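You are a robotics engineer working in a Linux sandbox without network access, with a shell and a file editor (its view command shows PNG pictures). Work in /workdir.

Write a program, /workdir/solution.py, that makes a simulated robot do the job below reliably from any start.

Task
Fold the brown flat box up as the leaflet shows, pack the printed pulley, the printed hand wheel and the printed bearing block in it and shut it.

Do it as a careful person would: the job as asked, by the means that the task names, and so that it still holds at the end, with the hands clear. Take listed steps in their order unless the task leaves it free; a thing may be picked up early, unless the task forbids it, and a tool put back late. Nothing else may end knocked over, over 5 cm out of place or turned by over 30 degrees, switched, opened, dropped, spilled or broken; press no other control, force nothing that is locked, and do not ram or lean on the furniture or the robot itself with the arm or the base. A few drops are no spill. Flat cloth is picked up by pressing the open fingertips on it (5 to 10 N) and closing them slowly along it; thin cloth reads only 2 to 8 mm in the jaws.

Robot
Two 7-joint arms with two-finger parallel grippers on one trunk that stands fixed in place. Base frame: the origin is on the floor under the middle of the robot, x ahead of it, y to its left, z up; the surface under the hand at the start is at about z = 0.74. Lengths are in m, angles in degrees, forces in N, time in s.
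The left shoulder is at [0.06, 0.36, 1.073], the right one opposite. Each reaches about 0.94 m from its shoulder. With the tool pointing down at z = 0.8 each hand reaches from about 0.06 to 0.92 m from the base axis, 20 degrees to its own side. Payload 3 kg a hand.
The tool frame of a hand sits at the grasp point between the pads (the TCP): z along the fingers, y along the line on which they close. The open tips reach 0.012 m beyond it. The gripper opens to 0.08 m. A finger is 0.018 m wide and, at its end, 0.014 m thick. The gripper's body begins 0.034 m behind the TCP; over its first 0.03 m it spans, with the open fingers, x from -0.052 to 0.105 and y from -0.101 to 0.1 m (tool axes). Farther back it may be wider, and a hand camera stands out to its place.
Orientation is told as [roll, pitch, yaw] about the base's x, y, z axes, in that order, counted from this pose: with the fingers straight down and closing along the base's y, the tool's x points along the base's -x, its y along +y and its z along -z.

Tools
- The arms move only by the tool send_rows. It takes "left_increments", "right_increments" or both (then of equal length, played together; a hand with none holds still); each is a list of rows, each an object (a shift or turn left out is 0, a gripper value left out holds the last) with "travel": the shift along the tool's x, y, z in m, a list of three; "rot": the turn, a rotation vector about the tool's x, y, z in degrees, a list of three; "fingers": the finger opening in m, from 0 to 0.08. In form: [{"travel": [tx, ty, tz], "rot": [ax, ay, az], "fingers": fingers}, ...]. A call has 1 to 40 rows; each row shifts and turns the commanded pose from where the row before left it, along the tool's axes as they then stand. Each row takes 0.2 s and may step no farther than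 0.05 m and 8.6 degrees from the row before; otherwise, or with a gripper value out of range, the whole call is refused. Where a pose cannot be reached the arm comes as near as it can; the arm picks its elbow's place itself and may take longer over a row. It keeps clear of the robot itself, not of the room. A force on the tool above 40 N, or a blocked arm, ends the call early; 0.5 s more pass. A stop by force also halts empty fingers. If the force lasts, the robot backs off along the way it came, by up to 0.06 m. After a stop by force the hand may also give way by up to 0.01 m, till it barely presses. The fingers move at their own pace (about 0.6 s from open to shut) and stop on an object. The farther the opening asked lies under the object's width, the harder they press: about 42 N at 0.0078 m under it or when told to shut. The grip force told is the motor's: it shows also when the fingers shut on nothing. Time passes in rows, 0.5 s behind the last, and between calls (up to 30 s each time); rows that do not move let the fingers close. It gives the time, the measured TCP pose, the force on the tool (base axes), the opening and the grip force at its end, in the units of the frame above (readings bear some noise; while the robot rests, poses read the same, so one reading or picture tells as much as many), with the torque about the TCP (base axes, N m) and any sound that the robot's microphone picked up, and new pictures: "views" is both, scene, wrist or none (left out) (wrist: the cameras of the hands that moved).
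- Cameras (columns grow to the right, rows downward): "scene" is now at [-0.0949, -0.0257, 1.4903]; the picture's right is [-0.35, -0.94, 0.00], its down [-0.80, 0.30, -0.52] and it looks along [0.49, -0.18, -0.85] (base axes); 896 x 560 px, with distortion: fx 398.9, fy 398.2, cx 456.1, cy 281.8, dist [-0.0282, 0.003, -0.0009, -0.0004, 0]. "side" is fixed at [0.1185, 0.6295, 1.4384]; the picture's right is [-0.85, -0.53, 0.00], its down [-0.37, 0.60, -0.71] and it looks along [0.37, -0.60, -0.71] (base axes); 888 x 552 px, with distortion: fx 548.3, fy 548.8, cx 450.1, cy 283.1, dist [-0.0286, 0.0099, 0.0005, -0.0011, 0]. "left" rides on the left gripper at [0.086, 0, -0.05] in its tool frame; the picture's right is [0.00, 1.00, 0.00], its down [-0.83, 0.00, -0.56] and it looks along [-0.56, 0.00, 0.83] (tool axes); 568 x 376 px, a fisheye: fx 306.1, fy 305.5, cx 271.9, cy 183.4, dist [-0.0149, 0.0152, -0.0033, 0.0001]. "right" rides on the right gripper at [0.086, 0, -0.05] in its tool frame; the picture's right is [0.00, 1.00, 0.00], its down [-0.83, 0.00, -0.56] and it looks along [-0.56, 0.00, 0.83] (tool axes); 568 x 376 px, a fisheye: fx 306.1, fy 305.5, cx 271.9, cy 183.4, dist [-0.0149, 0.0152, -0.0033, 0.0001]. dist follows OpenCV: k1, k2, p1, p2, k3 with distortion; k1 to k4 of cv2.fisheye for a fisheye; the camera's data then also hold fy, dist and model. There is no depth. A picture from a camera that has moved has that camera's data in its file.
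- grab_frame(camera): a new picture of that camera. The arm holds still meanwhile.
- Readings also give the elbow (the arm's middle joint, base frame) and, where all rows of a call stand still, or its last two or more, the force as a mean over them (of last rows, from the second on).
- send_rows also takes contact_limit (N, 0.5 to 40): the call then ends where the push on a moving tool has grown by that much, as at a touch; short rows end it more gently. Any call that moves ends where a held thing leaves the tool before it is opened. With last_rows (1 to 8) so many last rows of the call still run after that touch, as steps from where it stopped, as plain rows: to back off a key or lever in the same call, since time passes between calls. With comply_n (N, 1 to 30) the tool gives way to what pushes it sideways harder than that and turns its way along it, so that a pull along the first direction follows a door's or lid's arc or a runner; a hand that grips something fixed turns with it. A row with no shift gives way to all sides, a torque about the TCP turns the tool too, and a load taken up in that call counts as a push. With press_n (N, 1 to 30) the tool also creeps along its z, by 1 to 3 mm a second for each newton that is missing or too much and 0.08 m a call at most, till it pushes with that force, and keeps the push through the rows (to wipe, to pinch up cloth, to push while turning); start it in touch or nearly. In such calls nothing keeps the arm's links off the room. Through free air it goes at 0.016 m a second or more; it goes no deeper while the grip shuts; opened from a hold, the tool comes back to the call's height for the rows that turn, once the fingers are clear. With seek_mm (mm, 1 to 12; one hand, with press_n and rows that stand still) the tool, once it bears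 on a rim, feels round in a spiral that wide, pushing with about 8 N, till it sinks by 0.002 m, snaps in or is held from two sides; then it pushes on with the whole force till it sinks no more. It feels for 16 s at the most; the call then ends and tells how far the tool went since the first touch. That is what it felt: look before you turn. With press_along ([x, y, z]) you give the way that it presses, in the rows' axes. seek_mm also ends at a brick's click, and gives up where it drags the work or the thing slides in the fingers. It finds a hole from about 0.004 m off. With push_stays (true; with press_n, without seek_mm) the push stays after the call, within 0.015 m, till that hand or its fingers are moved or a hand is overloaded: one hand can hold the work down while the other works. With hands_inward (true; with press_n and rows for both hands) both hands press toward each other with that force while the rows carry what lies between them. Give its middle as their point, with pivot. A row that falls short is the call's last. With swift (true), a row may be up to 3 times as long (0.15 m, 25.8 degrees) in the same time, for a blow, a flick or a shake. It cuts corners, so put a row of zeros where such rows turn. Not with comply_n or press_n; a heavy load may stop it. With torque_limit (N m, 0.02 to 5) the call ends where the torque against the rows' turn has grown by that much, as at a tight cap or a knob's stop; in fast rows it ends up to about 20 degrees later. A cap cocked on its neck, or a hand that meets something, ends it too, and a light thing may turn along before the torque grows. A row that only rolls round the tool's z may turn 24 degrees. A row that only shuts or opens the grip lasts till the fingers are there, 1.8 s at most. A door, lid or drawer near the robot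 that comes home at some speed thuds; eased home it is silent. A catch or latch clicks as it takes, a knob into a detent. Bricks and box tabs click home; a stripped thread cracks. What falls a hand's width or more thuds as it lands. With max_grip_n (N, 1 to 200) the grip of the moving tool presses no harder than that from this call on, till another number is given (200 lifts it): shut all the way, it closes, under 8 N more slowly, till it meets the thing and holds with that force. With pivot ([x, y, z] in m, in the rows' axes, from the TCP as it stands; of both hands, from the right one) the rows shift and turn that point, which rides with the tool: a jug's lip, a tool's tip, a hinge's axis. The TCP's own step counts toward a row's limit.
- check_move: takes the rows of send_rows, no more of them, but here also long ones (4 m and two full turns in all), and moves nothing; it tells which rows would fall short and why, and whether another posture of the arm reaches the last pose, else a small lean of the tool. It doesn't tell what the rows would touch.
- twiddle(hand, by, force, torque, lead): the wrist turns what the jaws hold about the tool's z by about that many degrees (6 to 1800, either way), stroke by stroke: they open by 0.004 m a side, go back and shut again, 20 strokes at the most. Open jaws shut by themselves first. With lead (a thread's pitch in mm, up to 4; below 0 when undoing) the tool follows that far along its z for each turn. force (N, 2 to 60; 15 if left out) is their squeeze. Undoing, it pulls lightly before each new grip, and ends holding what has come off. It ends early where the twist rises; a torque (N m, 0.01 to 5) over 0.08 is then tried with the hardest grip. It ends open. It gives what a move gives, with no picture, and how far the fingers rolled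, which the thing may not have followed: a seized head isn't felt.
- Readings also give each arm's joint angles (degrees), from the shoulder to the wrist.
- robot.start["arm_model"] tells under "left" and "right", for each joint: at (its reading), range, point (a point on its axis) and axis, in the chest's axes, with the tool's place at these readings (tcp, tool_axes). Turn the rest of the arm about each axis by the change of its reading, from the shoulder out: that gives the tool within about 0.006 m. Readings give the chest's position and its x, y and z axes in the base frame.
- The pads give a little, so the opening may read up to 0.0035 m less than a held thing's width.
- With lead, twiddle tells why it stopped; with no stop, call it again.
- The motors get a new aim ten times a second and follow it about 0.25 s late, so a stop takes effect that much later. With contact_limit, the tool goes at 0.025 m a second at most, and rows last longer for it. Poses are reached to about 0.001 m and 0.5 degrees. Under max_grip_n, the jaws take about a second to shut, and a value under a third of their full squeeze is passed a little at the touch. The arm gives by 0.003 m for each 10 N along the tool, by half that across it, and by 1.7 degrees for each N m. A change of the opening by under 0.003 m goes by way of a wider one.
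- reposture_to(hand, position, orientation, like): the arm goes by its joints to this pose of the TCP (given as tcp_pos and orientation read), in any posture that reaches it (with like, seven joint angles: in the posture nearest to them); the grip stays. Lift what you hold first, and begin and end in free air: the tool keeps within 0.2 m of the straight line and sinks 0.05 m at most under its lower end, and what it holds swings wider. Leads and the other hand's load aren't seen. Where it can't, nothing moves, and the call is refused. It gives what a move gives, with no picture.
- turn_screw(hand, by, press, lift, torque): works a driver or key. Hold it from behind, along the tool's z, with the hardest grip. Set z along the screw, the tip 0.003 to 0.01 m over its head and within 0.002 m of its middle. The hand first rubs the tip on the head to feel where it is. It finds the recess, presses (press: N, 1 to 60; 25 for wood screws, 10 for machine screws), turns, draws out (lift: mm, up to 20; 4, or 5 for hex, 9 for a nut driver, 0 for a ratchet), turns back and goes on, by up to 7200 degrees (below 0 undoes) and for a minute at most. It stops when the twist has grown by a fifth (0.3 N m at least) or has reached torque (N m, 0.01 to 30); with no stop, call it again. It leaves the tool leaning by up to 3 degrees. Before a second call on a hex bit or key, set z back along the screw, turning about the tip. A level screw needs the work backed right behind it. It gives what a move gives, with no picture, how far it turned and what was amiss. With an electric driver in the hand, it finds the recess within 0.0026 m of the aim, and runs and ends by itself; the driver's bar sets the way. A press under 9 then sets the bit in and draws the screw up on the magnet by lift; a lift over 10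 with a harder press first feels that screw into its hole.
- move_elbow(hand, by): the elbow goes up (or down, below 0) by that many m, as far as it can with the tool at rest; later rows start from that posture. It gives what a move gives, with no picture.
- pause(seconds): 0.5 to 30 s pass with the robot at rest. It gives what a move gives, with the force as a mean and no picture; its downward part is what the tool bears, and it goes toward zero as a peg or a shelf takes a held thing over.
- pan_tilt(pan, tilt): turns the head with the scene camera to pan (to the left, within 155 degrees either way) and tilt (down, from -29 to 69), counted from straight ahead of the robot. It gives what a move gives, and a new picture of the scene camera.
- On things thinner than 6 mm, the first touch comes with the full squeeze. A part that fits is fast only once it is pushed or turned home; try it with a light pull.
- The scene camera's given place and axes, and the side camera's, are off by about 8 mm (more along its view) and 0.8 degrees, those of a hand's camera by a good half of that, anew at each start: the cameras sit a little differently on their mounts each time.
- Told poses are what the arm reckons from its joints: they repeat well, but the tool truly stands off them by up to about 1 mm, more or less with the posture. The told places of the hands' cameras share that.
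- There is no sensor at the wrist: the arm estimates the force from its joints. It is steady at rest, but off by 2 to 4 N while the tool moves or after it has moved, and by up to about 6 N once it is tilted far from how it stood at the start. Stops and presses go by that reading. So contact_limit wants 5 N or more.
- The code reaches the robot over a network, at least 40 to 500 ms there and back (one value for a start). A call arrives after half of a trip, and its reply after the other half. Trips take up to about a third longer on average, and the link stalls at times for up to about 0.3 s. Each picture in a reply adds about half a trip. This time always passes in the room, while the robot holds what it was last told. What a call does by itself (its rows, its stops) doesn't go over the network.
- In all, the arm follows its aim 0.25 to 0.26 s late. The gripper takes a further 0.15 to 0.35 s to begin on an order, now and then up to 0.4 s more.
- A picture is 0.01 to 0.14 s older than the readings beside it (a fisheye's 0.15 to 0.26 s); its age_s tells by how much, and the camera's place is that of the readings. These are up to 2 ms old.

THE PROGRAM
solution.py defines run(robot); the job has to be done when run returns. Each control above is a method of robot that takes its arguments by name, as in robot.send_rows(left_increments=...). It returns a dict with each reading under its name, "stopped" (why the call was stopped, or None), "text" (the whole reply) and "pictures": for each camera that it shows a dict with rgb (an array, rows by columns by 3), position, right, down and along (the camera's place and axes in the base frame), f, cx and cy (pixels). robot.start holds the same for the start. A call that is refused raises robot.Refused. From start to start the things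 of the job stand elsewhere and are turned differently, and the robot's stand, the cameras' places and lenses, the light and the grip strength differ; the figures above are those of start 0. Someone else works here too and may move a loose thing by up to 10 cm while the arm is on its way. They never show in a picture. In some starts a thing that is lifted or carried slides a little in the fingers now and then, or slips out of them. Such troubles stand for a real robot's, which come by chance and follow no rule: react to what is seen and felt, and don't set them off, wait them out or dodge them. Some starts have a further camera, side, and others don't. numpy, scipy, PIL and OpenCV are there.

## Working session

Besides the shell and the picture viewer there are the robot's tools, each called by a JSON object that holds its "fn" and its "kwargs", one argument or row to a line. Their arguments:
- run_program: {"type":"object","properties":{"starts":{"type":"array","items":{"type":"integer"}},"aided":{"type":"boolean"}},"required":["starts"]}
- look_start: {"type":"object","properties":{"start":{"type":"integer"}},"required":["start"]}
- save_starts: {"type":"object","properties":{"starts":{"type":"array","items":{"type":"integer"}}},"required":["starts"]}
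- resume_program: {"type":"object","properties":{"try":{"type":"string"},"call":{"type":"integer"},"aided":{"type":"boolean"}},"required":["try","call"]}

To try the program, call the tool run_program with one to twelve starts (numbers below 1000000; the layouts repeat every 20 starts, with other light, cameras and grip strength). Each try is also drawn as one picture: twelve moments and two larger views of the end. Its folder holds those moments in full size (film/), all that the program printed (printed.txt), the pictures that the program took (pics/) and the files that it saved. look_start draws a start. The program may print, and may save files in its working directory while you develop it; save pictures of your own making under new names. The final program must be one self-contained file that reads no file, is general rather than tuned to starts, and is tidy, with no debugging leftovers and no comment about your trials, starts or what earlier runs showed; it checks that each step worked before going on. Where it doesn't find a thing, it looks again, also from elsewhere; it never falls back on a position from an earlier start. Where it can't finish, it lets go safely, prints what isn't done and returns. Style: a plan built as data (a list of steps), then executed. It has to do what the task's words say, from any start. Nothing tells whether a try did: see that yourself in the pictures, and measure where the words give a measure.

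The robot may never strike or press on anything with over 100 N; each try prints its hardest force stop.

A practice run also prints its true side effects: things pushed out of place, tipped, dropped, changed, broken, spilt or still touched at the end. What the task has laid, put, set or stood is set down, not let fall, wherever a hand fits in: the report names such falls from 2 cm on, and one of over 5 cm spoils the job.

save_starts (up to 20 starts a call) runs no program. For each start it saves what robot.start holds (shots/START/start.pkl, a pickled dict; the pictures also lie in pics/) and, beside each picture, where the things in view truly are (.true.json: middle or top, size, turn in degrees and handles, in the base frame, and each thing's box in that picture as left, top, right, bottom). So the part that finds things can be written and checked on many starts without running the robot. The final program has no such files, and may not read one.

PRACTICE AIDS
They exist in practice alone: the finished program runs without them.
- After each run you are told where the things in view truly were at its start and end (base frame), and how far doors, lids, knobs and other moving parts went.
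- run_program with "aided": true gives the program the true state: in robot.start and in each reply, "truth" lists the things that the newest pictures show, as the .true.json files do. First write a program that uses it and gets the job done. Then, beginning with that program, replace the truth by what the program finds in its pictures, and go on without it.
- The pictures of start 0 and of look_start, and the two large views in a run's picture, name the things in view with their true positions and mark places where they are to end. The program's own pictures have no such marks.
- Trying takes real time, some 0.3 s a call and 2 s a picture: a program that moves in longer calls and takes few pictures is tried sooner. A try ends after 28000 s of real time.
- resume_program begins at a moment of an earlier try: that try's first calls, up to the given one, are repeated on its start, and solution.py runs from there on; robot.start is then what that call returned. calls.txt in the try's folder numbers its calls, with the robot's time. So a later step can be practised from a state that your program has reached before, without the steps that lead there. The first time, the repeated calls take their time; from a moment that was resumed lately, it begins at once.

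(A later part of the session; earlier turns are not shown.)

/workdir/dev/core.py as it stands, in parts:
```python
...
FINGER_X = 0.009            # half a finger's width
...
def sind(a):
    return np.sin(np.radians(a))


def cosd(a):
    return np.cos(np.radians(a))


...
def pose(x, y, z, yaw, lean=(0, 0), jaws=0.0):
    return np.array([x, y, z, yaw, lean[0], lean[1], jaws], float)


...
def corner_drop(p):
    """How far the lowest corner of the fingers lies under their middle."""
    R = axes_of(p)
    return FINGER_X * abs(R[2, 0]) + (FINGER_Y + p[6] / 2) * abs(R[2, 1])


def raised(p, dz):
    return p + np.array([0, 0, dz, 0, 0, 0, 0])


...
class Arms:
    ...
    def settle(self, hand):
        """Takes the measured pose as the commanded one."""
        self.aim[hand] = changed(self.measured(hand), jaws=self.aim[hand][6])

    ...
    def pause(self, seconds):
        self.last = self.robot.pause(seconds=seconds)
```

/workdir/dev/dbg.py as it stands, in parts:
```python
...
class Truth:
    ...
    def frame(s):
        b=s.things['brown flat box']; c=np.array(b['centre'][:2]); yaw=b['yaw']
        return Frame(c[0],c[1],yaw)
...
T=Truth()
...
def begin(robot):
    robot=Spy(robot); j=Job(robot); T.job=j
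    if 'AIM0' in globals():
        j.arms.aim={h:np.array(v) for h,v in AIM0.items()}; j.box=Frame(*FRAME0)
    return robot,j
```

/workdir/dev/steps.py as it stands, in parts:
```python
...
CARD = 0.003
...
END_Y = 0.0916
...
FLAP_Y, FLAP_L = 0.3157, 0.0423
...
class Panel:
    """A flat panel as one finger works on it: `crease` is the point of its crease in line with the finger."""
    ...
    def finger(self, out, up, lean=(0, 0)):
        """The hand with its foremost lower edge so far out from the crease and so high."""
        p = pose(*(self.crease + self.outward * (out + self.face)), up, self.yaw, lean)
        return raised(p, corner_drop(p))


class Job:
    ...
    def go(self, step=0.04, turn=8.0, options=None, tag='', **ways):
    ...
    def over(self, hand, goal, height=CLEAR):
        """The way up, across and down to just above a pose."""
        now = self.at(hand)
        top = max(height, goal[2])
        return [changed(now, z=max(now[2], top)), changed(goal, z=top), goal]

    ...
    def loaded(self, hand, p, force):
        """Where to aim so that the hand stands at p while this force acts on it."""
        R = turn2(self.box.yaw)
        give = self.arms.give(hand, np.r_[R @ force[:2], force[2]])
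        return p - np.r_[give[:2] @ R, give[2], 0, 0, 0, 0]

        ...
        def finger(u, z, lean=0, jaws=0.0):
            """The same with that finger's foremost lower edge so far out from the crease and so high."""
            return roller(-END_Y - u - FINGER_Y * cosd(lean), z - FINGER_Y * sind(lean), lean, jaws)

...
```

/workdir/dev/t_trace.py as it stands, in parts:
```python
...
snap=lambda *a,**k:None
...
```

```bash
cd /workdir; cat dev/steps.py
```

```text
# ---------------------------------------------------------------- the box (its own frame)
DRY = False
CARD = 0.003
SIDE_X, SIDE_L, SIDE_Y = 0.0866, 0.0514, 0.0883
EAR_L = 0.058
END_Y = 0.0916
WING_X, WING_L = 0.082, 0.043
FLAP_Y, FLAP_L = 0.3157, 0.0423
GIVE = 0.00028              # m of give for each N
CLEAR = 0.13                # finger ends at this height pass over the folded tray
REST = {'left': pose(0.55, 0.5, 0.96, -90), 'right': pose(0.55, -0.3, 0.96, 90)}
POSTURE = {'left': [-16, 1, 0, 133, 0, 46, -106], 'right': [7, -1, 0, 136, 0, 45, -83]}
AWAY = {'left': 1, 'right': -1}
OTHER = {'left': 'right', 'right': 'left'}


class Panel:
    """A flat panel as one finger works on it: `crease` is the point of its crease in line with the finger."""

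    def __init__(self, crease, outward, length, yaw, face=FINGER_Y):
        self.crease, self.outward = np.array(crease, float), np.array(outward, float)
        self.length, self.yaw, self.face = length, yaw, face

    def finger(self, out, up, lean=(0, 0)):
        """The hand with its foremost lower edge so far out from the crease and so high."""
        p = pose(*(self.crease + self.outward * (out + self.face)), up, self.yaw, lean)
        return raised(p, corner_drop(p))


class Job:
    def __init__(self, robot):
        self.robot, self.arms = robot, Arms(robot)
        self.box = None

    # ---- moves in the box's frame
    def at(self, hand):
        return self.box.into(self.arms.aim[hand])

    def go(self, step=0.04, turn=8.0, options=None, tag='', **ways):
        ways = {hand: [self.box.out(p) for p in poses] for hand, poses in ways.items()}
        stopped = self.arms.move(ways, step, turn, **(options or {}))
        for _ in range(3):
            if stopped and 'left the tool' in stopped:
                report(self.arms, self.box, ways, 'SLID')
                stopped = self.arms.move({hand: poses[-1:] for hand, poses in ways.items()}, step, turn, **(options or {}))
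        if tag or stopped:
            report(self.arms, self.box, ways, tag)
        if 'out of reach' in self.arms.last['text'] or (stopped and ('contact_limit' not in (options or {}) or '40 N' in stopped)):
            raise Trouble('a move was cut short')
        return stopped

    def over(self, hand, goal, height=CLEAR):
        """The way up, across and down to just above a pose."""
        now = self.at(hand)
        top = max(height, goal[2])
        return [changed(now, z=max(now[2], top)), changed(goal, z=top), goal]

    def easy_yaw(self, hand, yaw):
        """Of a yaw and its opposite, the one nearer to the middle of the wrist's range, as the arm stands."""
        middle = self.at(hand)[3] - AWAY[hand] * (self.arms.joints(hand)[6] + 45)
        return middle + (yaw - middle + 90) % 180 - 90

    def rest_pose(self, hand):
        return self.box.into(REST[hand])

    def rest(self, *hands):
        """Takes the hands up and out of the way, and the arms back to their usual posture."""
        self.go(**{h: [changed(self.at(h), z=max(CLEAR, self.at(h)[2])), self.rest_pose(h)] for h in hands}, tag='rest')
        for h in hands:
            if np.abs(self.arms.joints(h) - POSTURE[h]).max() > 12:
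                self.arms.reposture(h, REST[h], POSTURE[h])

    def felt(self, hand):
        """The force on a hand, in the box's axes."""
        force = self.arms.force(hand)
        return np.r_[force[:2] @ turn2(self.box.yaw), force[2]]

    def reached(self, hand):
        return self.box.into(self.arms.measured(hand))

    def loaded(self, hand, p, force):
        """Where to aim so that the hand stands at p while this force acts on it."""
        R = turn2(self.box.yaw)
        give = self.arms.give(hand, np.r_[R @ force[:2], force[2]])
        return p - np.r_[give[:2] @ R, give[2], 0, 0, 0, 0]

    def pin(self, hand, spot, drag=(0, 0), newtons=26):
        """Presses the card on the table and keeps on pressing; drags on it against the other hand's push."""
        want = np.r_[-np.array(drag, float), newtons]
        self.arms.settle(hand)
        self.go(**{hand: [changed(spot, z=CARD + corner_drop(spot) + 0.002)]}, step=0.02)
        idle, touch = self.felt(hand), changed(spot, z=CARD + 0.5 * corner_drop(spot))
        way = [touch, self.loaded(hand, touch, 0.8 * want)]
        for _ in range(4):
            self.go(**{hand: way}, step=0.004, tag='pin')
            lack = want - (self.felt(hand) - idle)
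            if np.abs(lack).max() < 3 or DRY:
                return
            way = [self.loaded(hand, way[-1], np.clip(lack, -9, 9))]
        if abs(lack[2]) > 7:
            raise Trouble('the card could not be held down')

    def feel_floor(self, hand, panel):
        """A height just clear of the table, from a light touch on the flat panel."""
        spot = panel.finger(panel.length - 0.012, 0)
        self.go(**{hand: [changed(spot, z=CARD + 0.003)]}, step=0.015)
        self.arms.settle(hand)
        for depth in (0.0015, 0.003, 0.0045):
            self.go(**{hand: [changed(spot, z=CARD - depth)]}, step=0.0015, tag='feel')
            top = self.reached(hand)[2] + depth * DRY
            if top - (CARD - depth) > 0.0012:
                self.go(**{hand: [changed(spot, z=0.008)]})
                return top - CARD + 0.0005
        raise Trouble('no card under the fingers')

    def feel_rim(self, hand, panel, floor):
        """Comes down beside a panel and in until it touches; tells how far out its rim is."""
        outside = panel.length + 0.005
        self.go(**{hand: [panel.finger(outside, max(0.008, min(self.at(hand)[2], 0.04))), panel.finger(outside, floor + 0.0015)]}, step=0.015)
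        self.arms.settle(hand)
        self.go(**{hand: [panel.finger(outside, floor)]}, step=0.001, tag='low')
        idle = self.felt(hand)
        for out in panel.length - np.arange(0, 0.0121, 0.002):
            self.go(**{hand: [panel.finger(out, floor)]}, step=0.0015, tag='rim')
            lag = (self.reached(hand) - self.at(hand))[:2] @ panel.outward
            if lag / 0.0004 + (self.felt(hand) - idle)[:2] @ panel.outward > 5.5 or DRY:
                return out + lag
        raise Trouble('the rim of a panel was not felt')

    def bears(self, hand, outward):
        """Whether the hand is held back from moving inward."""
        lag = (self.reached(hand) - self.at(hand))[:2] @ outward
        return lag / 0.0004 + self.felt(hand)[:2] @ outward > 6 or DRY

    def lift_panel(self, hand, panel, floor, top=34, bite=11):
        """Lifts a flat panel by friction on its rim, so that it keeps a small angle."""
        for _ in range(4):
            shift = self.feel_rim(hand, panel, floor) - panel.length
            way = []
            for a in np.linspace(0, top, 7):
                p = panel.finger(shift + panel.length * cosd(a), floor + panel.length * sind(a))
                way.append(self.loaded(hand, p, np.r_[panel.outward * bite, -0.25 * bite * (a > 0)]))
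            self.go(**{hand: way}, step=0.0025, tag='lift')
            held = self.bears(hand, panel.outward)
            self.go(**{hand: [panel.finger(panel.length + 0.008, panel.length * sind(top))]}, step=0.015, tag='off')
            if held:
                return
        raise Trouble('a panel could not be lifted')

    def sweep_panel(self, hand, panel, floor, top, reach, lean=(0, 0), start=10, hold=6):
        """Pushes a lifted panel over and holds it there until the crease has set."""
        L = panel.length
        shift = self.feel_rim(hand, panel, floor) - L * cosd(start) if start < 20 else 0
        if abs(shift) > 0.008:
            raise Trouble('a panel is not where it was')
        way = []
        for a in np.linspace(start, top, int((top - start) / 10) + 2):
            if a < 90:
                out, up = L * cosd(a) + CARD / 2 * sind(a), np.clip(L * sind(a) - 0.008, floor + 0.001, reach)
                if start >= 20:
                    up = min(up, np.interp(a, [55, 88], [0.012, reach]))
                force = np.r_[panel.outward * np.interp(a, [20, 60], [10, 6]), np.interp(a, [20, 70], [-2, 0])]
            else:
                out, up = reach * cosd(a) + CARD / 2 * sind(a), CARD / 2 + reach * sind(a) - CARD / 2 * cosd(a)
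                force = 0.2 / reach * np.r_[panel.outward * sind(a), -cosd(a)]
            p = panel.finger(shift + out, up, np.array(lean) * np.interp(out, [0.01, 0.035], [1, 0]))
            way.append((a, self.loaded(hand, p, force)))
        self.go(**{hand: [p for a, p in way]}, step=0.007, tag='sweep')
        if hold:
            self.arms.pause(hold)
        self.go(**{hand: [p for a, p in way[::-1] if a >= 70] + [panel.finger(L + 0.008, reach + 0.005)]}, step=0.015, tag='back')

    def fold_panel(self, hand, panel, top, reach, lean=(0, 0), hold=6):
        floor = self.feel_floor(hand, panel)
        self.lift_panel(hand, panel, floor)
        self.sweep_panel(hand, panel, floor, top, reach, lean, hold=hold)

    def fold_side(self, sx, hand):
        holder, s = OTHER[hand], AWAY[hand]
        hold = pose(-sx * 0.025, -s * 0.045, 0.03, 0, (-sx * 12, -s * 18))
        start = pose(sx * (SIDE_X + SIDE_L + 0.02), s * 0.018, 0.06, -s * 90)
        self.go(**{holder: self.over(holder, hold), hand: self.over(hand, changed(start, y=s * 0.04, z=0.1))}, tag='over')
        self.pin(holder, hold)
        self.go(**{hand: [start]})
        self.lift_panel(hand, (sx * SIDE_X, s * 0.018), (sx, 0), SIDE_L, 36, -s * 90)
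        self.sweep_panel(hand, (sx * SIDE_X, s * 0.066), (sx, 0), SIDE_L, 10, 150, 0.041, -s * 90, (0, s * 11))
        self.rest(holder, hand)

    def shift_box(self, goal, hand, angle):
        """Takes the box by its near side and slides it to a new place."""
        r = 0.027
        grip = pose(-SIDE_X - r * cosd(angle), 0.04, CARD / 2 + r * sind(angle), -AWAY[hand] * 90, (angle - 90, 0), 0.035)
        above = grip + np.array([-0.06 * cosd(angle), 0, 0.06, 0, 0, 0, 0])
        self.go(**{hand: self.over(hand, above)}, tag='over')
        self.arms.settle(hand)
        self.go(**{hand: [grip]}, step=0.02, tag='down')
        self.go(**{hand: [changed(grip, jaws=0)]}, tag='grip')
        self.box = goal
        self.go(**{hand: [changed(grip, jaws=0)]}, step=0.012, turn=3, tag='slide')
        self.go(**{hand: [grip]}, tag='open')
        self.go(**{hand: [above, changed(above, z=CLEAR)]}, tag='up')

    def fold_ear(self, hand, sx, side_angle=81, top=152):
        """Takes an ear in the jaws and turns it about its crease."""
        s, r, h = AWAY[hand], 0.045, 0.030
        up = np.array([sx * cosd(side_angle), 0, sind(side_angle)])
        out = np.array([sx * sind(side_angle), 0, -cosd(side_angle)])
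        root = np.array([sx * SIDE_X, s * SIDE_Y, CARD / 2]) + h * up
        sense = sx * s
        self.go(**{hand: self.over(hand, pose(root[0], root[1], 0.1, self.easy_yaw(hand, -s * 90) if 0 else self.at(hand)[3], jaws=0.03), 0.1)})
        first = self.easy_yaw(hand, 90 + sense * top / 2) - sense * top / 2

        def grip(a, jaws, lift=0.0):
            p = root + r * (np.array([0, s * cosd(a), 0]) - out * sind(a)) + lift * up
            return pose(*p, first + sense * a, (sx * (90 - side_angle), 0), jaws)

        self.go(**{hand: self.over(hand, grip(0, 0.03, 0.05), 0.09)})
        self.arms.settle(hand)
        snap(self.robot, hand)
        self.go(**{hand: [grip(0, 0.03)]}, step=0.02)
        self.go(**{hand: [grip(0, 0.001)]}, tag='grip')
        for a0, a1 in ((0, 16), (16, 48), (48, 96), (96, 136), (136, top)):
            self.go(**{hand: [grip(a, 0.001) for a in np.linspace(a0, a1, int(np.ceil((a1 - a0) / 8)) + 1)[1:]]}, turn=8.2, tag='ear%d' % a1)
            log('   torque', np.round(self.arms.last[hand + '_ft_torque'], 2))
        self.arms.pause(5)
        self.go(**{hand: [grip(a, 0.001) for a in np.linspace(top, 92, 9)[1:]]}, tag='back')
        self.go(**{hand: [grip(92, 0.025)]}, tag='open')
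        self.go(**{hand: [grip(92, 0.025, 0.055)]}, step=0.02, tag='up')

    def fold_ears(self, hand):
        holder, s = OTHER[hand], AWAY[hand]
        hold = pose(0, 0.21 if s < 0 else -0.17, 0.03, s * 90, jaws=0.07)
        self.go(**{holder: self.over(holder, hold)})
        self.pin(holder, hold, 24)
        for sx in (-1, 1):
            self.fold_ear(hand, sx)
        self.rest(holder, hand)

    def peek(self, hand, x=0.0, y=0.0, z=0.2, yaw=None):
        yaw = -AWAY[hand] * 90 if yaw is None else yaw
        p = pose(x, y, z, yaw, jaws=0.08)
        p[:2] -= axes_of(p)[:2, 0] * -0.07
        self.go(**{hand: self.over(hand, p)})
        snap(self.robot, hand, tag='peek')
        report(self.arms, self.box, [hand], 'peek')

    def bite(self, hand, finger, length, outward, force):
        """Brings the fingers down beside a flat panel and against its rim; tells where rim and table were found."""
        floor = self.feel_table(hand, finger(length - 0.022, 0)) + 0.0007
        if DRY: floor = 0.0007
        self.go(**{hand: [finger(length - 0.022, 0.008), finger(length + 0.004, 0.008), finger(length + 0.004, floor + 0.0015)]}, step=0.015)
        self.arms.settle(hand)
        self.go(**{hand: [finger(length + 0.004, floor)]}, step=0.001, tag='low')
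        shift = 0.001
        for _ in range(4):
            self.go(**{hand: [finger(length + shift - GIVE * force, floor)]}, step=0.0012, tag='bite')
            lack = force - self.push(hand, outward)
            if abs(lack) < 2:
                break
            shift -= GIVE * lack
        return shift, floor

    def fold_front(self):
        hold = pose(-0.035, 0.048, 0.03, -90, (12, 8))
        chain = 0.107
        self.go(left=self.over('left', hold), right=self.over('right', pose(0, -0.19, 0.06, 0)), tag='over')
        self.pin('left', hold, 28)

        def roller(y, z, lean=0, jaws=0.0):
            """The hand with the lower edge of its inner pad at y, z."""
            return pose(0, y - jaws / 2 * cosd(lean), z - jaws / 2 * sind(lean), 0, (0, -lean), jaws)

        def finger(u, z, lean=0, jaws=0.0):
            """The same with that finger's foremost lower edge so far out from the crease and so high."""
            return roller(-END_Y - u - FINGER_Y * cosd(lean), z - FINGER_Y * sind(lean), lean, jaws)

        shift, floor = self.bite('right', finger, chain, np.array([0, -1]), 7)
        self.go(right=[finger(u + shift, z + floor) for u, z in lift_way(chain, 30, GIVE * 7)], step=0.003, tag='lift')
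        self.arms.pause(3)
        self.go(right=[finger(u + shift, z + floor) for u, z in lift_way(chain, 30, GIVE * 7)[::-1][1:-1]] + [finger(chain + 0.004, 0.01), finger(chain + 0.004, floor + 0.0015)], step=0.01, tag='off')
        self.arms.settle('right')
        self.go(right=[finger(chain + 0.004, floor), finger(chain + shift - 0.002, floor)], step=0.0015, tag='bite2')

        def spiral(a):
            r = np.interp(a, [0, 20, 45, 60, 100], [0.105, 0.101, 0.095, 0.092, 0.089]) + shift
            return finger(r * cosd(a), floor + r * sind(a), np.interp(a, [30, 90], [0, 25]), 0.024 * (a > 65))

        for group in ((5, 10, 15, 20, 25, 30, 40, 50), (60, 70), (80, 90, 100)):
            self.go(right=[spiral(a) for a in group], step=0.005, tag='raise%d' % group[-1])
        self.roll_front(hold, roller)

    def roll_front(self, hold, roller):
        for y, z in ((-0.077, 0.074), (-0.0705, 0.067), (-0.078, 0.062), (-0.076, 0.055), (-0.0745, 0.049)):
            self.go(right=[roller(y, z, 25, 0.024)], step=0.004, tag='roll')
        self.go(left=[changed(hold, z=0.02), changed(hold, y=0.062, z=0.07), changed(hold, y=0.1, z=CLEAR)], step=0.015, tag='unpin')
        self.rest('left')
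        self.wipe_front(roller)

    def wipe_front(self, roller):
        for y, z, lean, jaws in ((-0.0625, 0.047, 25, 0.036), (-0.060, 0.038, 12, 0.036), (-0.0586, 0.026, 0, 0.036), (-0.0646, 0.017, 0, 0.03), (-0.0726, 0.012, 0, 0.022), (-0.089, 0.012, 0, 0)):
            self.go(right=[roller(y, z, lean, jaws)], step=0.004, tag='wipe')
        self.arms.pause(1); report(self.arms, self.box, ['right'])
        self.go(right=[roller(-0.089, 0.006)], step=0.002, tag='press')
        snap(self.robot, 'right')
        self.go(right=[roller(-0.06, 0.014, 0, 0.06)], tag='open')
        self.go(right=[roller(-0.06, 0.1, 0, 0.06)], step=0.02, tag='up')

    def pack(self, name, spot):
        part = T.things[name]
        xy, yaw = self.box.local(part['centre'][:2]), part['yaw'] - self.box.yaw
        yaw = wrap(2 * yaw) / 2 if 'block' in name else 0
        grip = pose(*xy, 0.009, yaw, jaws=0.078)
        self.go(right=self.over('right', changed(grip, z=0.04), 0.1), tag='over')
        self.arms.settle('right')
        self.go(right=[grip], step=0.015)
        self.go(right=[changed(grip, jaws=0)], tag='grip')
        width = self.arms.width('right')
        down = pose(*spot, 0.0125, 0)
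        self.go(right=self.over('right', changed(down, z=0.025), 0.08), step=0.03, tag='carry')
        self.go(right=[down], step=0.004, tag='set')
        self.go(right=[changed(down, jaws=width + 0.012)], tag='open')
        self.go(right=[changed(down, jaws=width + 0.012, z=0.09)], step=0.025, tag='up')

    def slide_tray(self, goal):
        grip = pose(0, -0.088, 0.025, 0, jaws=0.035)
        self.go(right=self.over('right', grip, 0.09), step=0.03)
        self.go(right=[changed(grip, jaws=0)], tag='grip')
        self.box = goal
        self.go(right=[changed(grip, jaws=0)], step=0.015, turn=3, tag='slide')
        self.go(right=[grip], tag='open')
        self.go(right=[changed(grip, z=0.09)], tag='up')

    def fold_far_wing(self, top):
        hold, wing = pose(-0.018, 0.205, 0.03, 90, (-18, -8)), Panel((WING_X, 0.276), (1, 0), WING_L, -90)
        start = wing.finger(WING_L + 0.006, 0.04)
        self.go(right=self.over('right', hold), left=self.over('left', changed(start, y=0.33, z=0.1)), tag='over')
        self.pin('right', hold, (5, 0))
        self.go(left=[start])
        self.fold_panel('left', wing, top, 0.030, (0, 14))
        self.rest('left', 'right')

    def fold_near_wing(self, top):
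        hold, wing = pose(0.014, 0.285, 0.03, 0, (14, 18)), Panel((-WING_X, 0.211), (-1, 0), WING_L, 90)
        start = wing.finger(WING_L + 0.006, 0.04)
        self.go(left=self.over('left', hold), right=self.over('right', changed(start, y=0.18, z=0.1)), tag='over')
        self.pin('left', hold, (-5, 0))
        self.go(right=[start])
        self.fold_panel('right', wing, 68, 0.030, hold=2)
        wide = changed(hold, x=0.03, y=0.302)
        self.go(left=[changed(hold, z=0.015), changed(wide, z=0.015)], step=0.015)
        self.pin('left', wide, (-3, 0), 24)
        self.go(right=[wing.finger(WING_L + 0.008, 0.01)])
        self.sweep_panel('right', wing, 0.004, top, 0.030, (0, -12), start=25)
        self.rest('left', 'right')

    def fold_flap(self, top):
        hold, flap = pose(0.025, 0.207, 0.03, 90, (0, -5)), Panel((-0.028, FLAP_Y), (0, 1), FLAP_L, 0)
        start = flap.finger(FLAP_L + 0.008, 0.06)
        self.go(right=self.over('right', hold), left=self.over('left', start), tag='over')
        self.pin('right', hold, (0, 4))
        floor = self.feel_floor('left', flap)
        self.lift_panel('left', flap, floor)
        pushed = Panel((0, FLAP_Y), (0, 1), FLAP_L, -90, FINGER_X)
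        self.go(left=[changed(start, y=start[1] + 0.02, z=0.1), pushed.finger(FLAP_L + 0.02, 0.1), pushed.finger(FLAP_L + 0.008, 0.03)])
        self.sweep_panel('left', pushed, floor + 0.001, top, 0.032, (0, 20))
        self.rest('left', 'right')
```

```bash
cd /workdir; cat dev/build.sh dev/show.sh dev/e6.py dev/e7.py dev/t_fake2.py dev/t_trace.py dev/fake.py dev/cam.py; ls runs/037_start2 runs/037_start2/* | head -60
```

```text
#!/bin/bash
# build.sh eN [run call] : with run+call, embeds the aims of that moment and numbers calls from there
cd /workdir
python3 - "$2" "$3" > /tmp/head.py <<'P'
import sys,json,glob
if sys.argv[1]:
    print('CALL0=%s'%sys.argv[2])
    for l in open(glob.glob('runs/%s_*'%sys.argv[1])[0]+'/joints.jsonl'):
        j=json.loads(l)
        if j['call']==int(sys.argv[2]) and j.get('aim'): print('AIM0=%r\nFRAME0=%r'%(j['aim'],j['frame']))
P
cat /tmp/head.py dev/core.py dev/dbg.py dev/steps.py dev/$1.py > solution.py; python3 -m py_compile solution.py
#!/bin/bash
# show.sh [run] : log + montage of v*.png of the newest (or given) run
R=${1:-$(ls -d runs/* | sort | tail -1)}
cut -c1-230 $R/log.txt; tail -5 $R/printed.txt | cut -c1-300

def run(robot):
    robot,j=begin(robot); snap(robot,'scene'); j.box=T.frame()
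    j.fold_far_wing(138); snap(robot,'scene'); j.box=T.frame()
    j.fold_near_wing(138); snap(robot,'scene'); j.box=T.frame()
    j.fold_flap(168); snap(robot,'scene','side'); report(j.arms,j.box,[])

def run(robot):
    robot,j=begin(robot); A=j.arms; out=[]
    rng=np.random.default_rng(1)
    for L in (pose(.55,.15,.93,-90),pose(.5,.15,.93,0,(12,18)),pose(.5,.12,.93,-90,(12,8))):
        A.move({'left':[changed(A.aim['left'],z=.96),L]})
        for yaw in (0,90):
            R0=pose(.5,-.2,.95,yaw); A.move({'right':[R0]})
            for k in range(28):
                dz=rng.uniform(-0.01,0.16); ang=rng.uniform(-175,-60); tgt=L[:2]+np.array([rng.uniform(-.12,.03),rng.uniform(-.03,.03)])
                d=np.array([cosd(ang),sind(ang)]); p0=pose(*(tgt+d*.19),L[2]+dz,yaw+rng.uniform(-20,20)); p1=changed(p0,x=tgt[0]+d[0]*.04,y=tgt[1]+d[1]*.04)
                save=A.aim['right'].copy()
                r1=A.rows('right',[changed(p0,y=-.2),p0],1.0,90); r2=A.rows('right',[p1],0.004,8); A.aim['right']=save
                r=robot._r.check_move(right_increments=r1+r2[:40-len(r1)])
                out.append(dict(ql=A.joints('left').tolist(),qr=A.joints('right').tolist(),p0=p0.tolist(),p1=p1.tolist(),n1=len(r1),n2=len(r2),text=r['text'],keys={k:str(v)[:200] for k,v in r.items() if k!='text'}))
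            A.move({'right':[R0]})
    json.dump(out,open('probe.json','w'))
import sys,os; sys.path.insert(0,'/workdir/dev'); os.chdir('/tmp')
from fake import Fake,nominal
src=''.join(open('/workdir/dev/'+f).read() for f in('core.py','dbg.py','steps.py'))
exec(src); DRY=True
snap=lambda *a,**k:None
for sw in eval(sys.argv[1]):
  if sw is not None:
    for h in HANDS: POSTURE[h]=nominal(h,REST[h],sw,axes_of)
    print('swivel',sw,POSTURE)
  for x,y in eval(os.environ.get("XY","((.37,.03),(.4,.12),(.37,.24),(.46,.13),(.5,.05),(.5,.22))")):
    f=Fake(2); f.things.pop('box leaflet',None); T=Truth(); r=Spy(f); j=Job(r); j.box=Frame(x,y,0)
    print('%.2f %.2f'%(x,y),end=' ')
    for c in sys.argv[2:]:
        for h in HANDS: j.arms.reposture(h,REST[h],POSTURE[h])
        f.reset(); exec(c); print(f.summary(),end='|')
    print()
"""dry run with per-call clearance: XY=(x,y) python3 dev/t_trace.py 'j.step()'"""
import sys,os; sys.path.insert(0,'/workdir/dev'); os.chdir('/tmp')
from fake import Fake,nominal
src=''.join(open('/workdir/dev/'+f).read() for f in('core.py','dbg.py','steps.py'))
exec(src); DRY=True
snap=lambda *a,**k:None
x,y=eval(os.environ.get("XY","(.47,-.08)"))
f=Fake(2); f.things.pop('box leaflet',None); T=Truth(); r=Spy(f); j=Job(r); j.box=Frame(x,y,0)
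for h in HANDS: j.arms.reposture(h,REST[h],POSTURE[h])
f.reset()
def report(arms,fr,hands,tag=''):
    mc=f.minc; print('%-8s'%tag,f.summary(),mc[1:3],*[h[0]+f1(arms.joints(h)) for h in hands])
for c in sys.argv[1:]: exec(c)
"""offline dry run: kinematics, arm-arm clearance"""
import sys,pickle,json,numpy as np
sys.path.insert(0,'/workdir/dev')
from kin import *
R0=np.diag([-1.,1,-1])
class Refused(Exception): pass
CT=np.load('/workdir/dev/ctrl.npy').reshape(3,7,4)
def fore_hand(h,q):
    p,R,P,A=ARM[h].fk(q); W=P[4]; a5=A[4]*np.sign(A[4]@(W-P[3])); M=np.c_[a5,A[5],np.cross(a5,A[5])]
    return W+CT[:,:3,:3]@M.T,p+CT[:,3:,:3]@R.T
def ctrl_gap(G):
    return np.mean(np.minimum(*[(np.linalg.norm(G[a][0][:,:,None]-G[b][1][:,None],axis=3)-CT[:,:3,3,None]-CT[:,None,3:,3]).min((1,2)) for a,b in(('left','right'),('right','left'))]))
class Fake:
    Refused=Refused
    def __init__(s,n):
        s.start=pickle.load(open(f'/workdir/shots/{n}/start.pkl','rb')); s.q={};s.p={};s.R={};s.f={}
        T={}
        import glob
        for f in glob.glob(f'/workdir/shots/{n}/pics/*.true.json'):
            for t in json.load(open(f))['things']: T[t['name']]=t
        s.things=T; s.start['truth']=list(T.values())
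        for h in('left','right'):
            s.q[h]=np.array(s.start[h+'_joint angles']); s.p[h]=np.array(s.start[h+'_tcp_pos']); s.R[h]=Rot.from_euler('xyz',s.start[h+'_orientation'],degrees=True).as_matrix()@R0; s.f[h]=0.08
        s.t=0; s.reset(); s.S={h:ARM[h].spheres(s.q[h],0.08) for h in s.q}
    def reset(s): s.minc=(9,0,0); s.mina=9; s.minf=9; s.j6=99; s.sw=0; s.short=0; s.lim=99; s.leaf=9
    def reply(s):
        pass
        r={'clock':s.t,'stopped':None,'text':'','pictures':{c:None for c in('scene','side','left','right')}}
        for h in s.q:
            r[h+'_tcp_pos']=s.p[h].tolist(); r[h+'_orientation']=Rot.from_matrix(s.R[h]@R0).as_euler('xyz',degrees=True).tolist(); r[h+'_gripper_width']=s.f[h]; r[h+'_ft_force']=[0,0,0]; r[h+'_grasp_force']=0; r[h+'_ft_torque']=[0,0,0]; r[h+'_joint angles']=s.q[h].tolist()
        return r
    def leaflet_gap(s,S):
        t=s.things.get('box leaflet')
        if not t: return 9
        a=np.radians(t['yaw']); d=S[:,:2]-t['centre'][:2]; u=d@[np.cos(a),np.sin(a)]; v=d@[-np.sin(a),np.cos(a)]; z=S[:,2]-0.74
        # v: toward the back; sloping face from (-.0965,0) to (+.0965,.265)
        n=np.array([-.265,.193])/np.hypot(.265,.193); face=(v+.0965)*n[0]+z*n[1]
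        return (np.max([face,np.abs(u)-.21,z-.265,-.0965-v],0)-S[:,3]).min()
    def send_rows(s,left_increments=None,right_increments=None,**kw):
        rows={h:r for h,r in(('left',left_increments),('right',right_increments)) if r}
        n=len(next(iter(rows.values()))); assert 1<=n<=40
        for k in range(n):
            for h,r in rows.items():
                row=r[k]; tr=np.array(row.get('travel',[0,0,0.])); ro=np.array(row.get('rot',[0,0,0.]))
                assert np.linalg.norm(tr)<=.05 and np.linalg.norm(ro)<=8.6
                s.p[h]=s.p[h]+s.R[h]@tr; s.R[h]=s.R[h]@Rot.from_rotvec(ro,degrees=True).as_matrix(); s.f[h]=row.get('fingers',s.f[h])
                if row:
                    s.q[h],e,er=ARM[h].ik(s.q[h],s.p[h],s.R[h]); s.short=max(s.short,e+er*.003); s.S[h]=ARM[h].spheres(s.q[h],s.f[h])
                    m=np.minimum(s.q[h]-ARM[h].rng[:,0],ARM[h].rng[:,1]-s.q[h]); s.lim=min(s.lim,m.min()); s.j6=min(s.j6,s.q[h][5]); s.leaf=min(s.leaf,s.leaflet_gap(s.S[h]))
            c=clearance(s.S['left'],s.S['right'])
            if c[0]<s.minc[0]: s.minc=(c[0],c[1],c[2],s.S['left'][c[1],2]-.74)
            NH=len(hand_spheres(0)); L,Rr=s.S['left'],s.S['right']
            s.mina=min(s.mina,clearance(L[:-NH],Rr)[0],clearance(L,Rr[:-NH])[0])
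            G={h:fore_hand(h,s.q[h]) for h in s.q}
            s.minf=min(s.minf,ctrl_gap(G))
            s.t+=.2
        s.t+=.8
        return s.reply()
    def reposture_to(s,hand,position,orientation,like):
        h=hand; s.p[h]=np.array(position); s.R[h]=Rot.from_euler('xyz',orientation,degrees=True).as_matrix()@R0
        s.q[h]=ARM[h].ik(like,s.p[h],s.R[h],100)[0]; s.S[h]=ARM[h].spheres(s.q[h],s.f[h]); s.t+=3; return s.reply()
    def pause(s,seconds): s.t+=seconds; return s.reply()
    def grab_frame(s,camera): return s.reply()
    def pan_tilt(s,pan,tilt): return s.reply()
    def summary(s):
        o='c%3.0f a%3.0f f%3.0f s%2.0f j%2.0f w%3.0f'%(s.minc[0]*1000,s.mina*1000,s.minf*1000,s.short*1000,s.lim,s.j6)+(' L%.0f'%(s.leaf*1000) if s.leaf<.03 else ''); s.reset(); return o

def nominal(h,p,sw,axes_of):
    from scipy.optimize import least_squares
    R=axes_of(p); tcp=p[:3]-0.012*R[:,2]; A=ARM[h]; s=1 if h=='left' else -1
    q=np.array([0,20,0,120,0,50,-90.])
    for w in np.linspace(0,sw,4):
        def res(q):
            pc,Rc,P,_=A.fk(q); S=P[1]; W=P[4]; E=P[3]; u=(W-S)/np.linalg.norm(W-S); e=E-S; e-=u*(e@u); e/=np.linalg.norm(e)
            lat=np.cross([0,0,1],u); lat/=np.linalg.norm(lat)
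            return np.r_[pc-tcp,Rot.from_matrix(R@Rc.T).as_rotvec(),0.3*(s*e@lat-np.sin(np.radians(w)))]
        q=least_squares(res,q+.01,x_scale=50,diff_step=1e-4).x
    return q.round(0)
import numpy as np, cv2
def project(pic,P):
    P=np.asarray(P,float); d=P-np.asarray(pic['position'])
    x=d@np.asarray(pic['right']); y=d@np.asarray(pic['down']); z=d@np.asarray(pic['along'])
    k=pic['dist']
    if pic['model']=='fisheye':
        r=np.hypot(x,y)+1e-12; t=np.arctan2(r,z); t2=t*t
        s=t*(1+t2*(k[0]+t2*(k[1]+t2*(k[2]+t2*k[3]))))/r
        u,v=x*s,y*s
    else:
        z=np.maximum(z,1e-6); a,b=x/z,y/z; r2=a*a+b*b; g=1+r2*(k[0]+r2*(k[1]+r2*k[4]))
        u=a*g+2*k[2]*a*b+k[3]*(r2+2*a*a); v=b*g+k[2]*(r2+2*b*b)+2*k[3]*a*b
    return np.stack([pic['f']*u+pic['cx'],pic['fy']*v+pic['cy']],-1)
def ortho(pic,c,yaw,xr,yr,res,z=0.743):
    # picture: right = -y_b, up = +x_b
    xs=np.arange(xr[1],xr[0],-res); ys=np.arange(yr[1],yr[0],-res)
    X,Y=np.meshgrid(xs,ys,indexing='ij'); a=np.radians(yaw)
    P=np.stack([c[0]+X*np.cos(a)-Y*np.sin(a),c[1]+X*np.sin(a)+Y*np.cos(a),np.full_like(X,z)],-1)
    uv=project(pic,P).astype(np.float32)
    return cv2.remap(pic['rgb'],uv[...,0],uv[...,1],cv2.INTER_CUBIC)
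runs/037_start2/calls.txt
runs/037_start2/film.png
runs/037_start2/joints.jsonl
runs/037_start2/log.txt
runs/037_start2/printed.txt
runs/037_start2/solution.py
runs/037_start2/text.txt
runs/037_start2/v00_scene_.pkl
runs/037_start2/v00_scene_.png
runs/037_start2/v01_scene_.pkl
runs/037_start2/v01_scene_.png
runs/037_start2/v02_scene_.pkl
runs/037_start2/v02_scene_.png
runs/037_start2/v03_scene_.pkl
runs/037_start2/v03_scene_.png
runs/037_start2/v04_side_.pkl
runs/037_start2/v04_side_.png

runs/037_start2:
calls.txt
film
film.png
joints.jsonl
log.txt
pics
printed.txt
solution.py
text.txt
v00_scene_.pkl
v00_scene_.png
v01_scene_.pkl
v01_scene_.png
v02_scene_.pkl
v02_scene_.png
v03_scene_.pkl
v03_scene_.png
v04_side_.pkl
v04_side_.png

runs/037_start2/film:
00_385s.png
01_389s.png
02_410s.png
03_435s.png
04_436s.png
05_460s.png
06_460s.png
07_484s.png
08_489s.png
09_516s.png
10_539s.png
11_539s.png

runs/037_start2/pics:
273_scene.json
273_scene.png
303_scene.json
303_scene.png
336_scene.json
336_scene.png
```

View /workdir/start0/pics/000_scene.png

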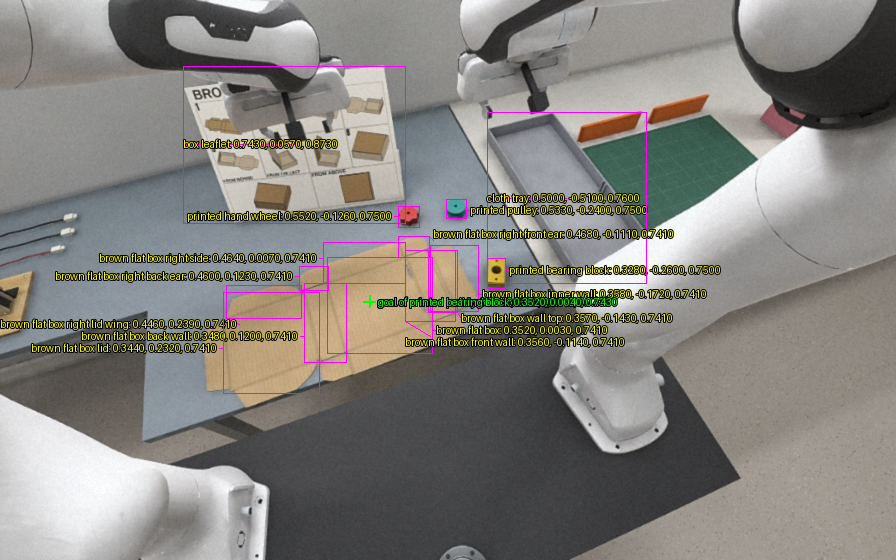

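```bash
cd /workdir; python3 - <<'P'
import cv2
a=cv2.imread('runs/037_start2/v03_scene_.png'); b=cv2.imread('runs/037_start2/v04_side_.png')
a=cv2.resize(a[120:400,250:650],None,fx=2,fy=2,interpolation=cv2.INTER_CUBIC); b=cv2.resize(b[150:430,250:650],None,fx=2,fy=2,interpolation=cv2.INTER_CUBIC)
import numpy as np
cv2.imwrite('dev/m0.png',np.hstack([a,b]))
P
tail -3 runs/037_start2/calls.txt; tail -1 runs/037_start2/joints.jsonl | python3 -c "import sys,json; j=json.loads(sys.stdin.read()); print(j['call'],j['ang'],j['box'])"
```

```text
307 538.5 s reposture_to
308 538.5 s grab_frame
309 538.7 s grab_frame
309 {'top': 86.8, 'fw': 89.4, 'in': 92.4, 'Lfe': 89.6, 'Rs': 89.0, 'Ls': 89.0, 'flap': 94.3, 'Rbe': 86.4, 'Lbe': 87.3, 'lid': 0.1, 'Lw': 75.5, 'bw': -0.1, 'Rw': 82.4} {'name': 'brown flat box', 'centre': [0.493, -0.081, 0.741], 'size': [0.173, 0.183, 0.003], 'yaw': 6.0, 'tilt': 0, 'foot_top_z': [0.74, 0.743]}
```

View /workdir/dev/m0.png

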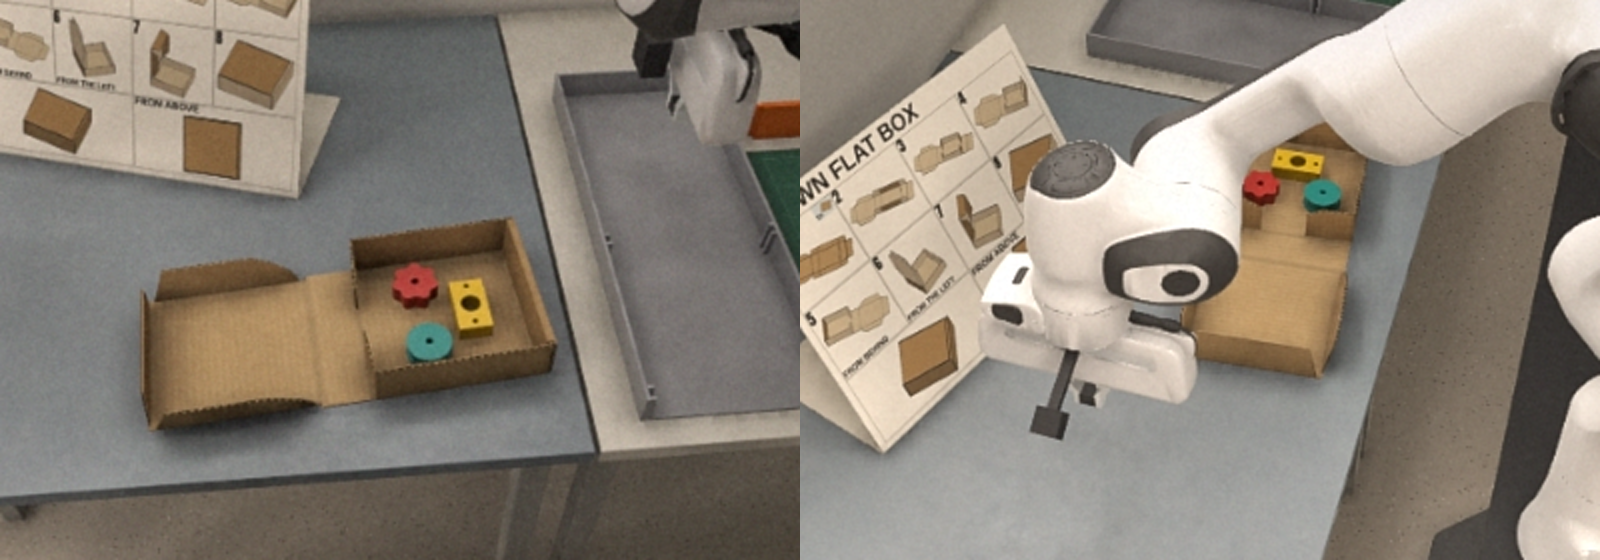

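```bash
cd /workdir; cat >> dev/steps.py <<'P'

    def press_front(self, newtons=14):
        """Holds the tray down by the top of its front wall."""
        spot = pose(0, -0.081, WALL + 0.003, 90, (0, -25))
        spot = raised(spot, 0.5 * corner_drop(spot))
        self.go(right=[raised(spot, 0.008)], step=0.02)
        self.arms.settle('right')
        self.go(right=[spot, self.loaded('right', spot, np.array([0, 0, newtons]))], step=0.003, tag='press')

    def raise_lid(self, top=50):
        reach = FLAP_Y - END_Y

        def grip(a, jaws, up=0.02):
            turn = 0.75 * a
            y = END_Y + reach * cosd(a) - up * sind(turn + 3)
            return pose(0, y, CARD / 2 + reach * sind(a) + up * cosd(turn), 0, (0, -turn), jaws)

        self.go(right=self.over('right', pose(0, -0.081, 0.08, 90, (0, -25))), left=self.over('left', grip(0, 0.03, 0.06)), tag='over')
        self.press_front()
        self.arms.settle('left')
        self.go(left=[grip(0, 0.03)], step=0.02)
        self.go(left=[grip(0, 0.0)], tag='grip')
        for a0, a1 in ((0, 15), (15, 30), (30, top)):
            self.go(left=[grip(a, 0) for a in np.linspace(a0, a1, 4)[1:]], step=0.015, tag='raise')
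        self.arms.pause(2)
        self.go(left=[grip(a, 0) for a in np.linspace(top, 22, 5)[1:]], step=0.025, tag='back')
        self.go(left=[grip(22, 0.03)], tag='open')
        self.go(left=[grip(22, 0.03, 0.065)], tag='up')

    def shut_lid(self):
        reach = FLAP_Y - END_Y
        lid = Panel((0, END_Y), (0, 1), reach, -90, FINGER_X)
        start = lid.finger(reach + 0.01, 0.06, (0, 15))
        self.go(left=self.over('left', start, 0.16), tag='behind')
        for group in ((20, 30, 40, 50), (60, 70, 80, 90)):
            self.go(left=[lid.finger(reach * cosd(a), reach * sind(a) - np.interp(a, [50, 90], [0.012, 0.03]), (0, 15)) for a in group], step=0.012, tag='bw')
        for group in ((80,), (70,), (60,), (50,)):
            self.go(left=[self.on_lid(a) for a in group], step=0.008, tag='lid%d' % group[-1])

    def on_lid(self, a, s=0.13, lean=15):
        lid = Panel((0, END_Y), (0, 1), 0, -90, FINGER_X)
        return lid.finger(-s * cosd(a) + CARD / 2 * sind(a), WALL + s * sind(a) + CARD / 2 * cosd(a), (0, lean))
P
sed -i 's/^EAR_L = 0.058/EAR_L = 0.058\nWALL = 0.0525/' dev/steps.py
cat > dev/e8.py <<'P'

def run(robot):
    robot,j=begin(robot); snap(robot,'scene'); j.box=T.frame()
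    j.raise_lid(); j.shut_lid(); snap(robot,'scene','side','right')
P
XY="(.493,-.081)" python3 dev/t_trace.py "j.raise_lid()" "j.shut_lid()"
```

```text
over     c254 a254 f236 s 0 j27 w 19 (np.int64(44), np.int64(29)) r[13 15 10 142 58 24 -122] l[2 15 13 146 -10 19 24]
press    c268 a268 f243 s 0 j33 w 22 (np.int64(44), np.int64(29)) r[12 19 11 141 63 22 -127]
grip     c275 a275 f248 s 0 j28 w 14 (np.int64(44), np.int64(29)) l[4 22 9 144 -15 14 27]
raise    c231 a231 f212 s 0 j30 w 16 (np.int64(38), np.int64(29)) l[15 13 4 142 -23 30 40]
raise    c165 a165 f156 s 0 j32 w 33 (np.int64(38), np.int64(29)) l[22 10 5 136 -28 48 48]
raise    c 65 a 65 f 69 s 0 j40 w 53 (np.int64(38), np.int64(24)) l[30 14 8 122 -32 73 56]
back     c 83 a 83 f 85 s 0 j34 w 38 (np.int64(38), np.int64(24)) l[19 11 4 140 -26 38 44]
open     c201 a201 f187 s 0 j34 w 38 (np.int64(38), np.int64(29)) l[19 11 4 140 -26 38 44]
up       c193 a193 f164 s 0 j35 w 42 (np.int64(111), np.int64(29)) l[19 6 6 139 -22 45 42]
behind   c189 a189 f163 s 0 j26 w 21 (np.int64(44), np.int64(29)) l[12 14 2 146 42 21 -116]
bw       c260 a260 f227 s 0 j28 w 21 (np.int64(34), np.int64(29)) l[20 1 2 145 28 31 -91]
bw       c112 a112 f 83 s 0 j30 w 31 (np.int64(63), np.int64(29)) l[28 7 9 132 20 34 -70]
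lid80    c 95 a 95 f 62 s 0 j42 w 32 (np.int64(65), np.int64(29)) l[29 10 9 130 20 32 -68]
lid70    c 75 a 75 f 41 s 0 j45 w 31 (np.int64(34), np.int64(29)) l[30 13 10 128 18 31 -65]
lid60    c 54 a 54 f 22 s 0 j47 w 30 (np.int64(34), np.int64(29)) l[32 16 10 125 17 30 -63]
lid50    c 35 a 35 f  6 s 0 j49 w 29 (np.int64(34), np.int64(29)) l[33 19 10 123 16 29 -61]
```

```bash
cd /workdir; sed -i 's/(0, -25))/(0, -35))/g' dev/steps.py; grep -n "0, -35" dev/steps.py; XY="(.493,-.081)" python3 dev/t_trace.py "j.raise_lid()" "j.shut_lid()" | cut -c1-130; dev/build.sh e8 037 305
```

```text
372:        spot = pose(0, -0.081, WALL + 0.003, 90, (0, -35))
386:        self.go(right=self.over('right', pose(0, -0.081, 0.08, 90, (0, -35))), left=self.over('left', grip(0, 0.03, 0.06)), tag='over')
over     c290 a290 f266 s 0 j27 w 19 (np.int64(44), np.int64(29)) r[11 16 8 141 72 33 -137] l[2 15 13 146 -10 19 24]
press    c294 a305 f274 s 0 j34 w 31 (np.int64(39), np.int64(125)) r[11 20 8 139 76 31 -142]
grip     c294 a311 f279 s 0 j28 w 14 (np.int64(40), np.int64(129)) l[4 22 9 144 -15 14 27]
raise    c270 a270 f243 s 0 j30 w 16 (np.int64(38), np.int64(29)) l[15 13 4 142 -23 30 40]
raise    c203 a203 f188 s 0 j32 w 33 (np.int64(38), np.int64(29)) l[22 10 5 136 -28 48 48]
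raise    c 98 a 98 f100 s 0 j40 w 53 (np.int64(38), np.int64(24)) l[30 14 8 122 -32 73 56]
back     c117 a117 f117 s 0 j34 w 38 (np.int64(38), np.int64(24)) l[19 11 4 140 -26 38 44]
open     c240 a240 f219 s 0 j34 w 38 (np.int64(38), np.int64(29)) l[19 11 4 140 -26 38 44]
up       c231 a231 f196 s 0 j35 w 42 (np.int64(43), np.int64(29)) l[19 6 6 139 -22 45 42]
behind   c228 a228 f195 s 0 j26 w 21 (np.int64(43), np.int64(29)) l[12 14 2 146 42 21 -116]
bw       c300 a300 f260 s 0 j28 w 21 (np.int64(34), np.int64(29)) l[20 1 2 145 28 31 -91]
bw       c152 a152 f116 s 0 j30 w 31 (np.int64(75), np.int64(29)) l[28 7 9 132 20 34 -70]
lid80    c135 a135 f 95 s 0 j42 w 32 (np.int64(75), np.int64(29)) l[29 10 9 130 20 32 -68]
lid70    c114 a114 f 73 s 0 j45 w 31 (np.int64(34), np.int64(29)) l[30 13 10 128 18 31 -65]
lid60    c 92 a 92 f 54 s 0 j47 w 30 (np.int64(34), np.int64(29)) l[32 16 10 125 17 30 -63]
lid50    c 73 a 73 f 37 s 0 j49 w 29 (np.int64(34), np.int64(29)) l[33 19 10 123 16 29 -61]
```

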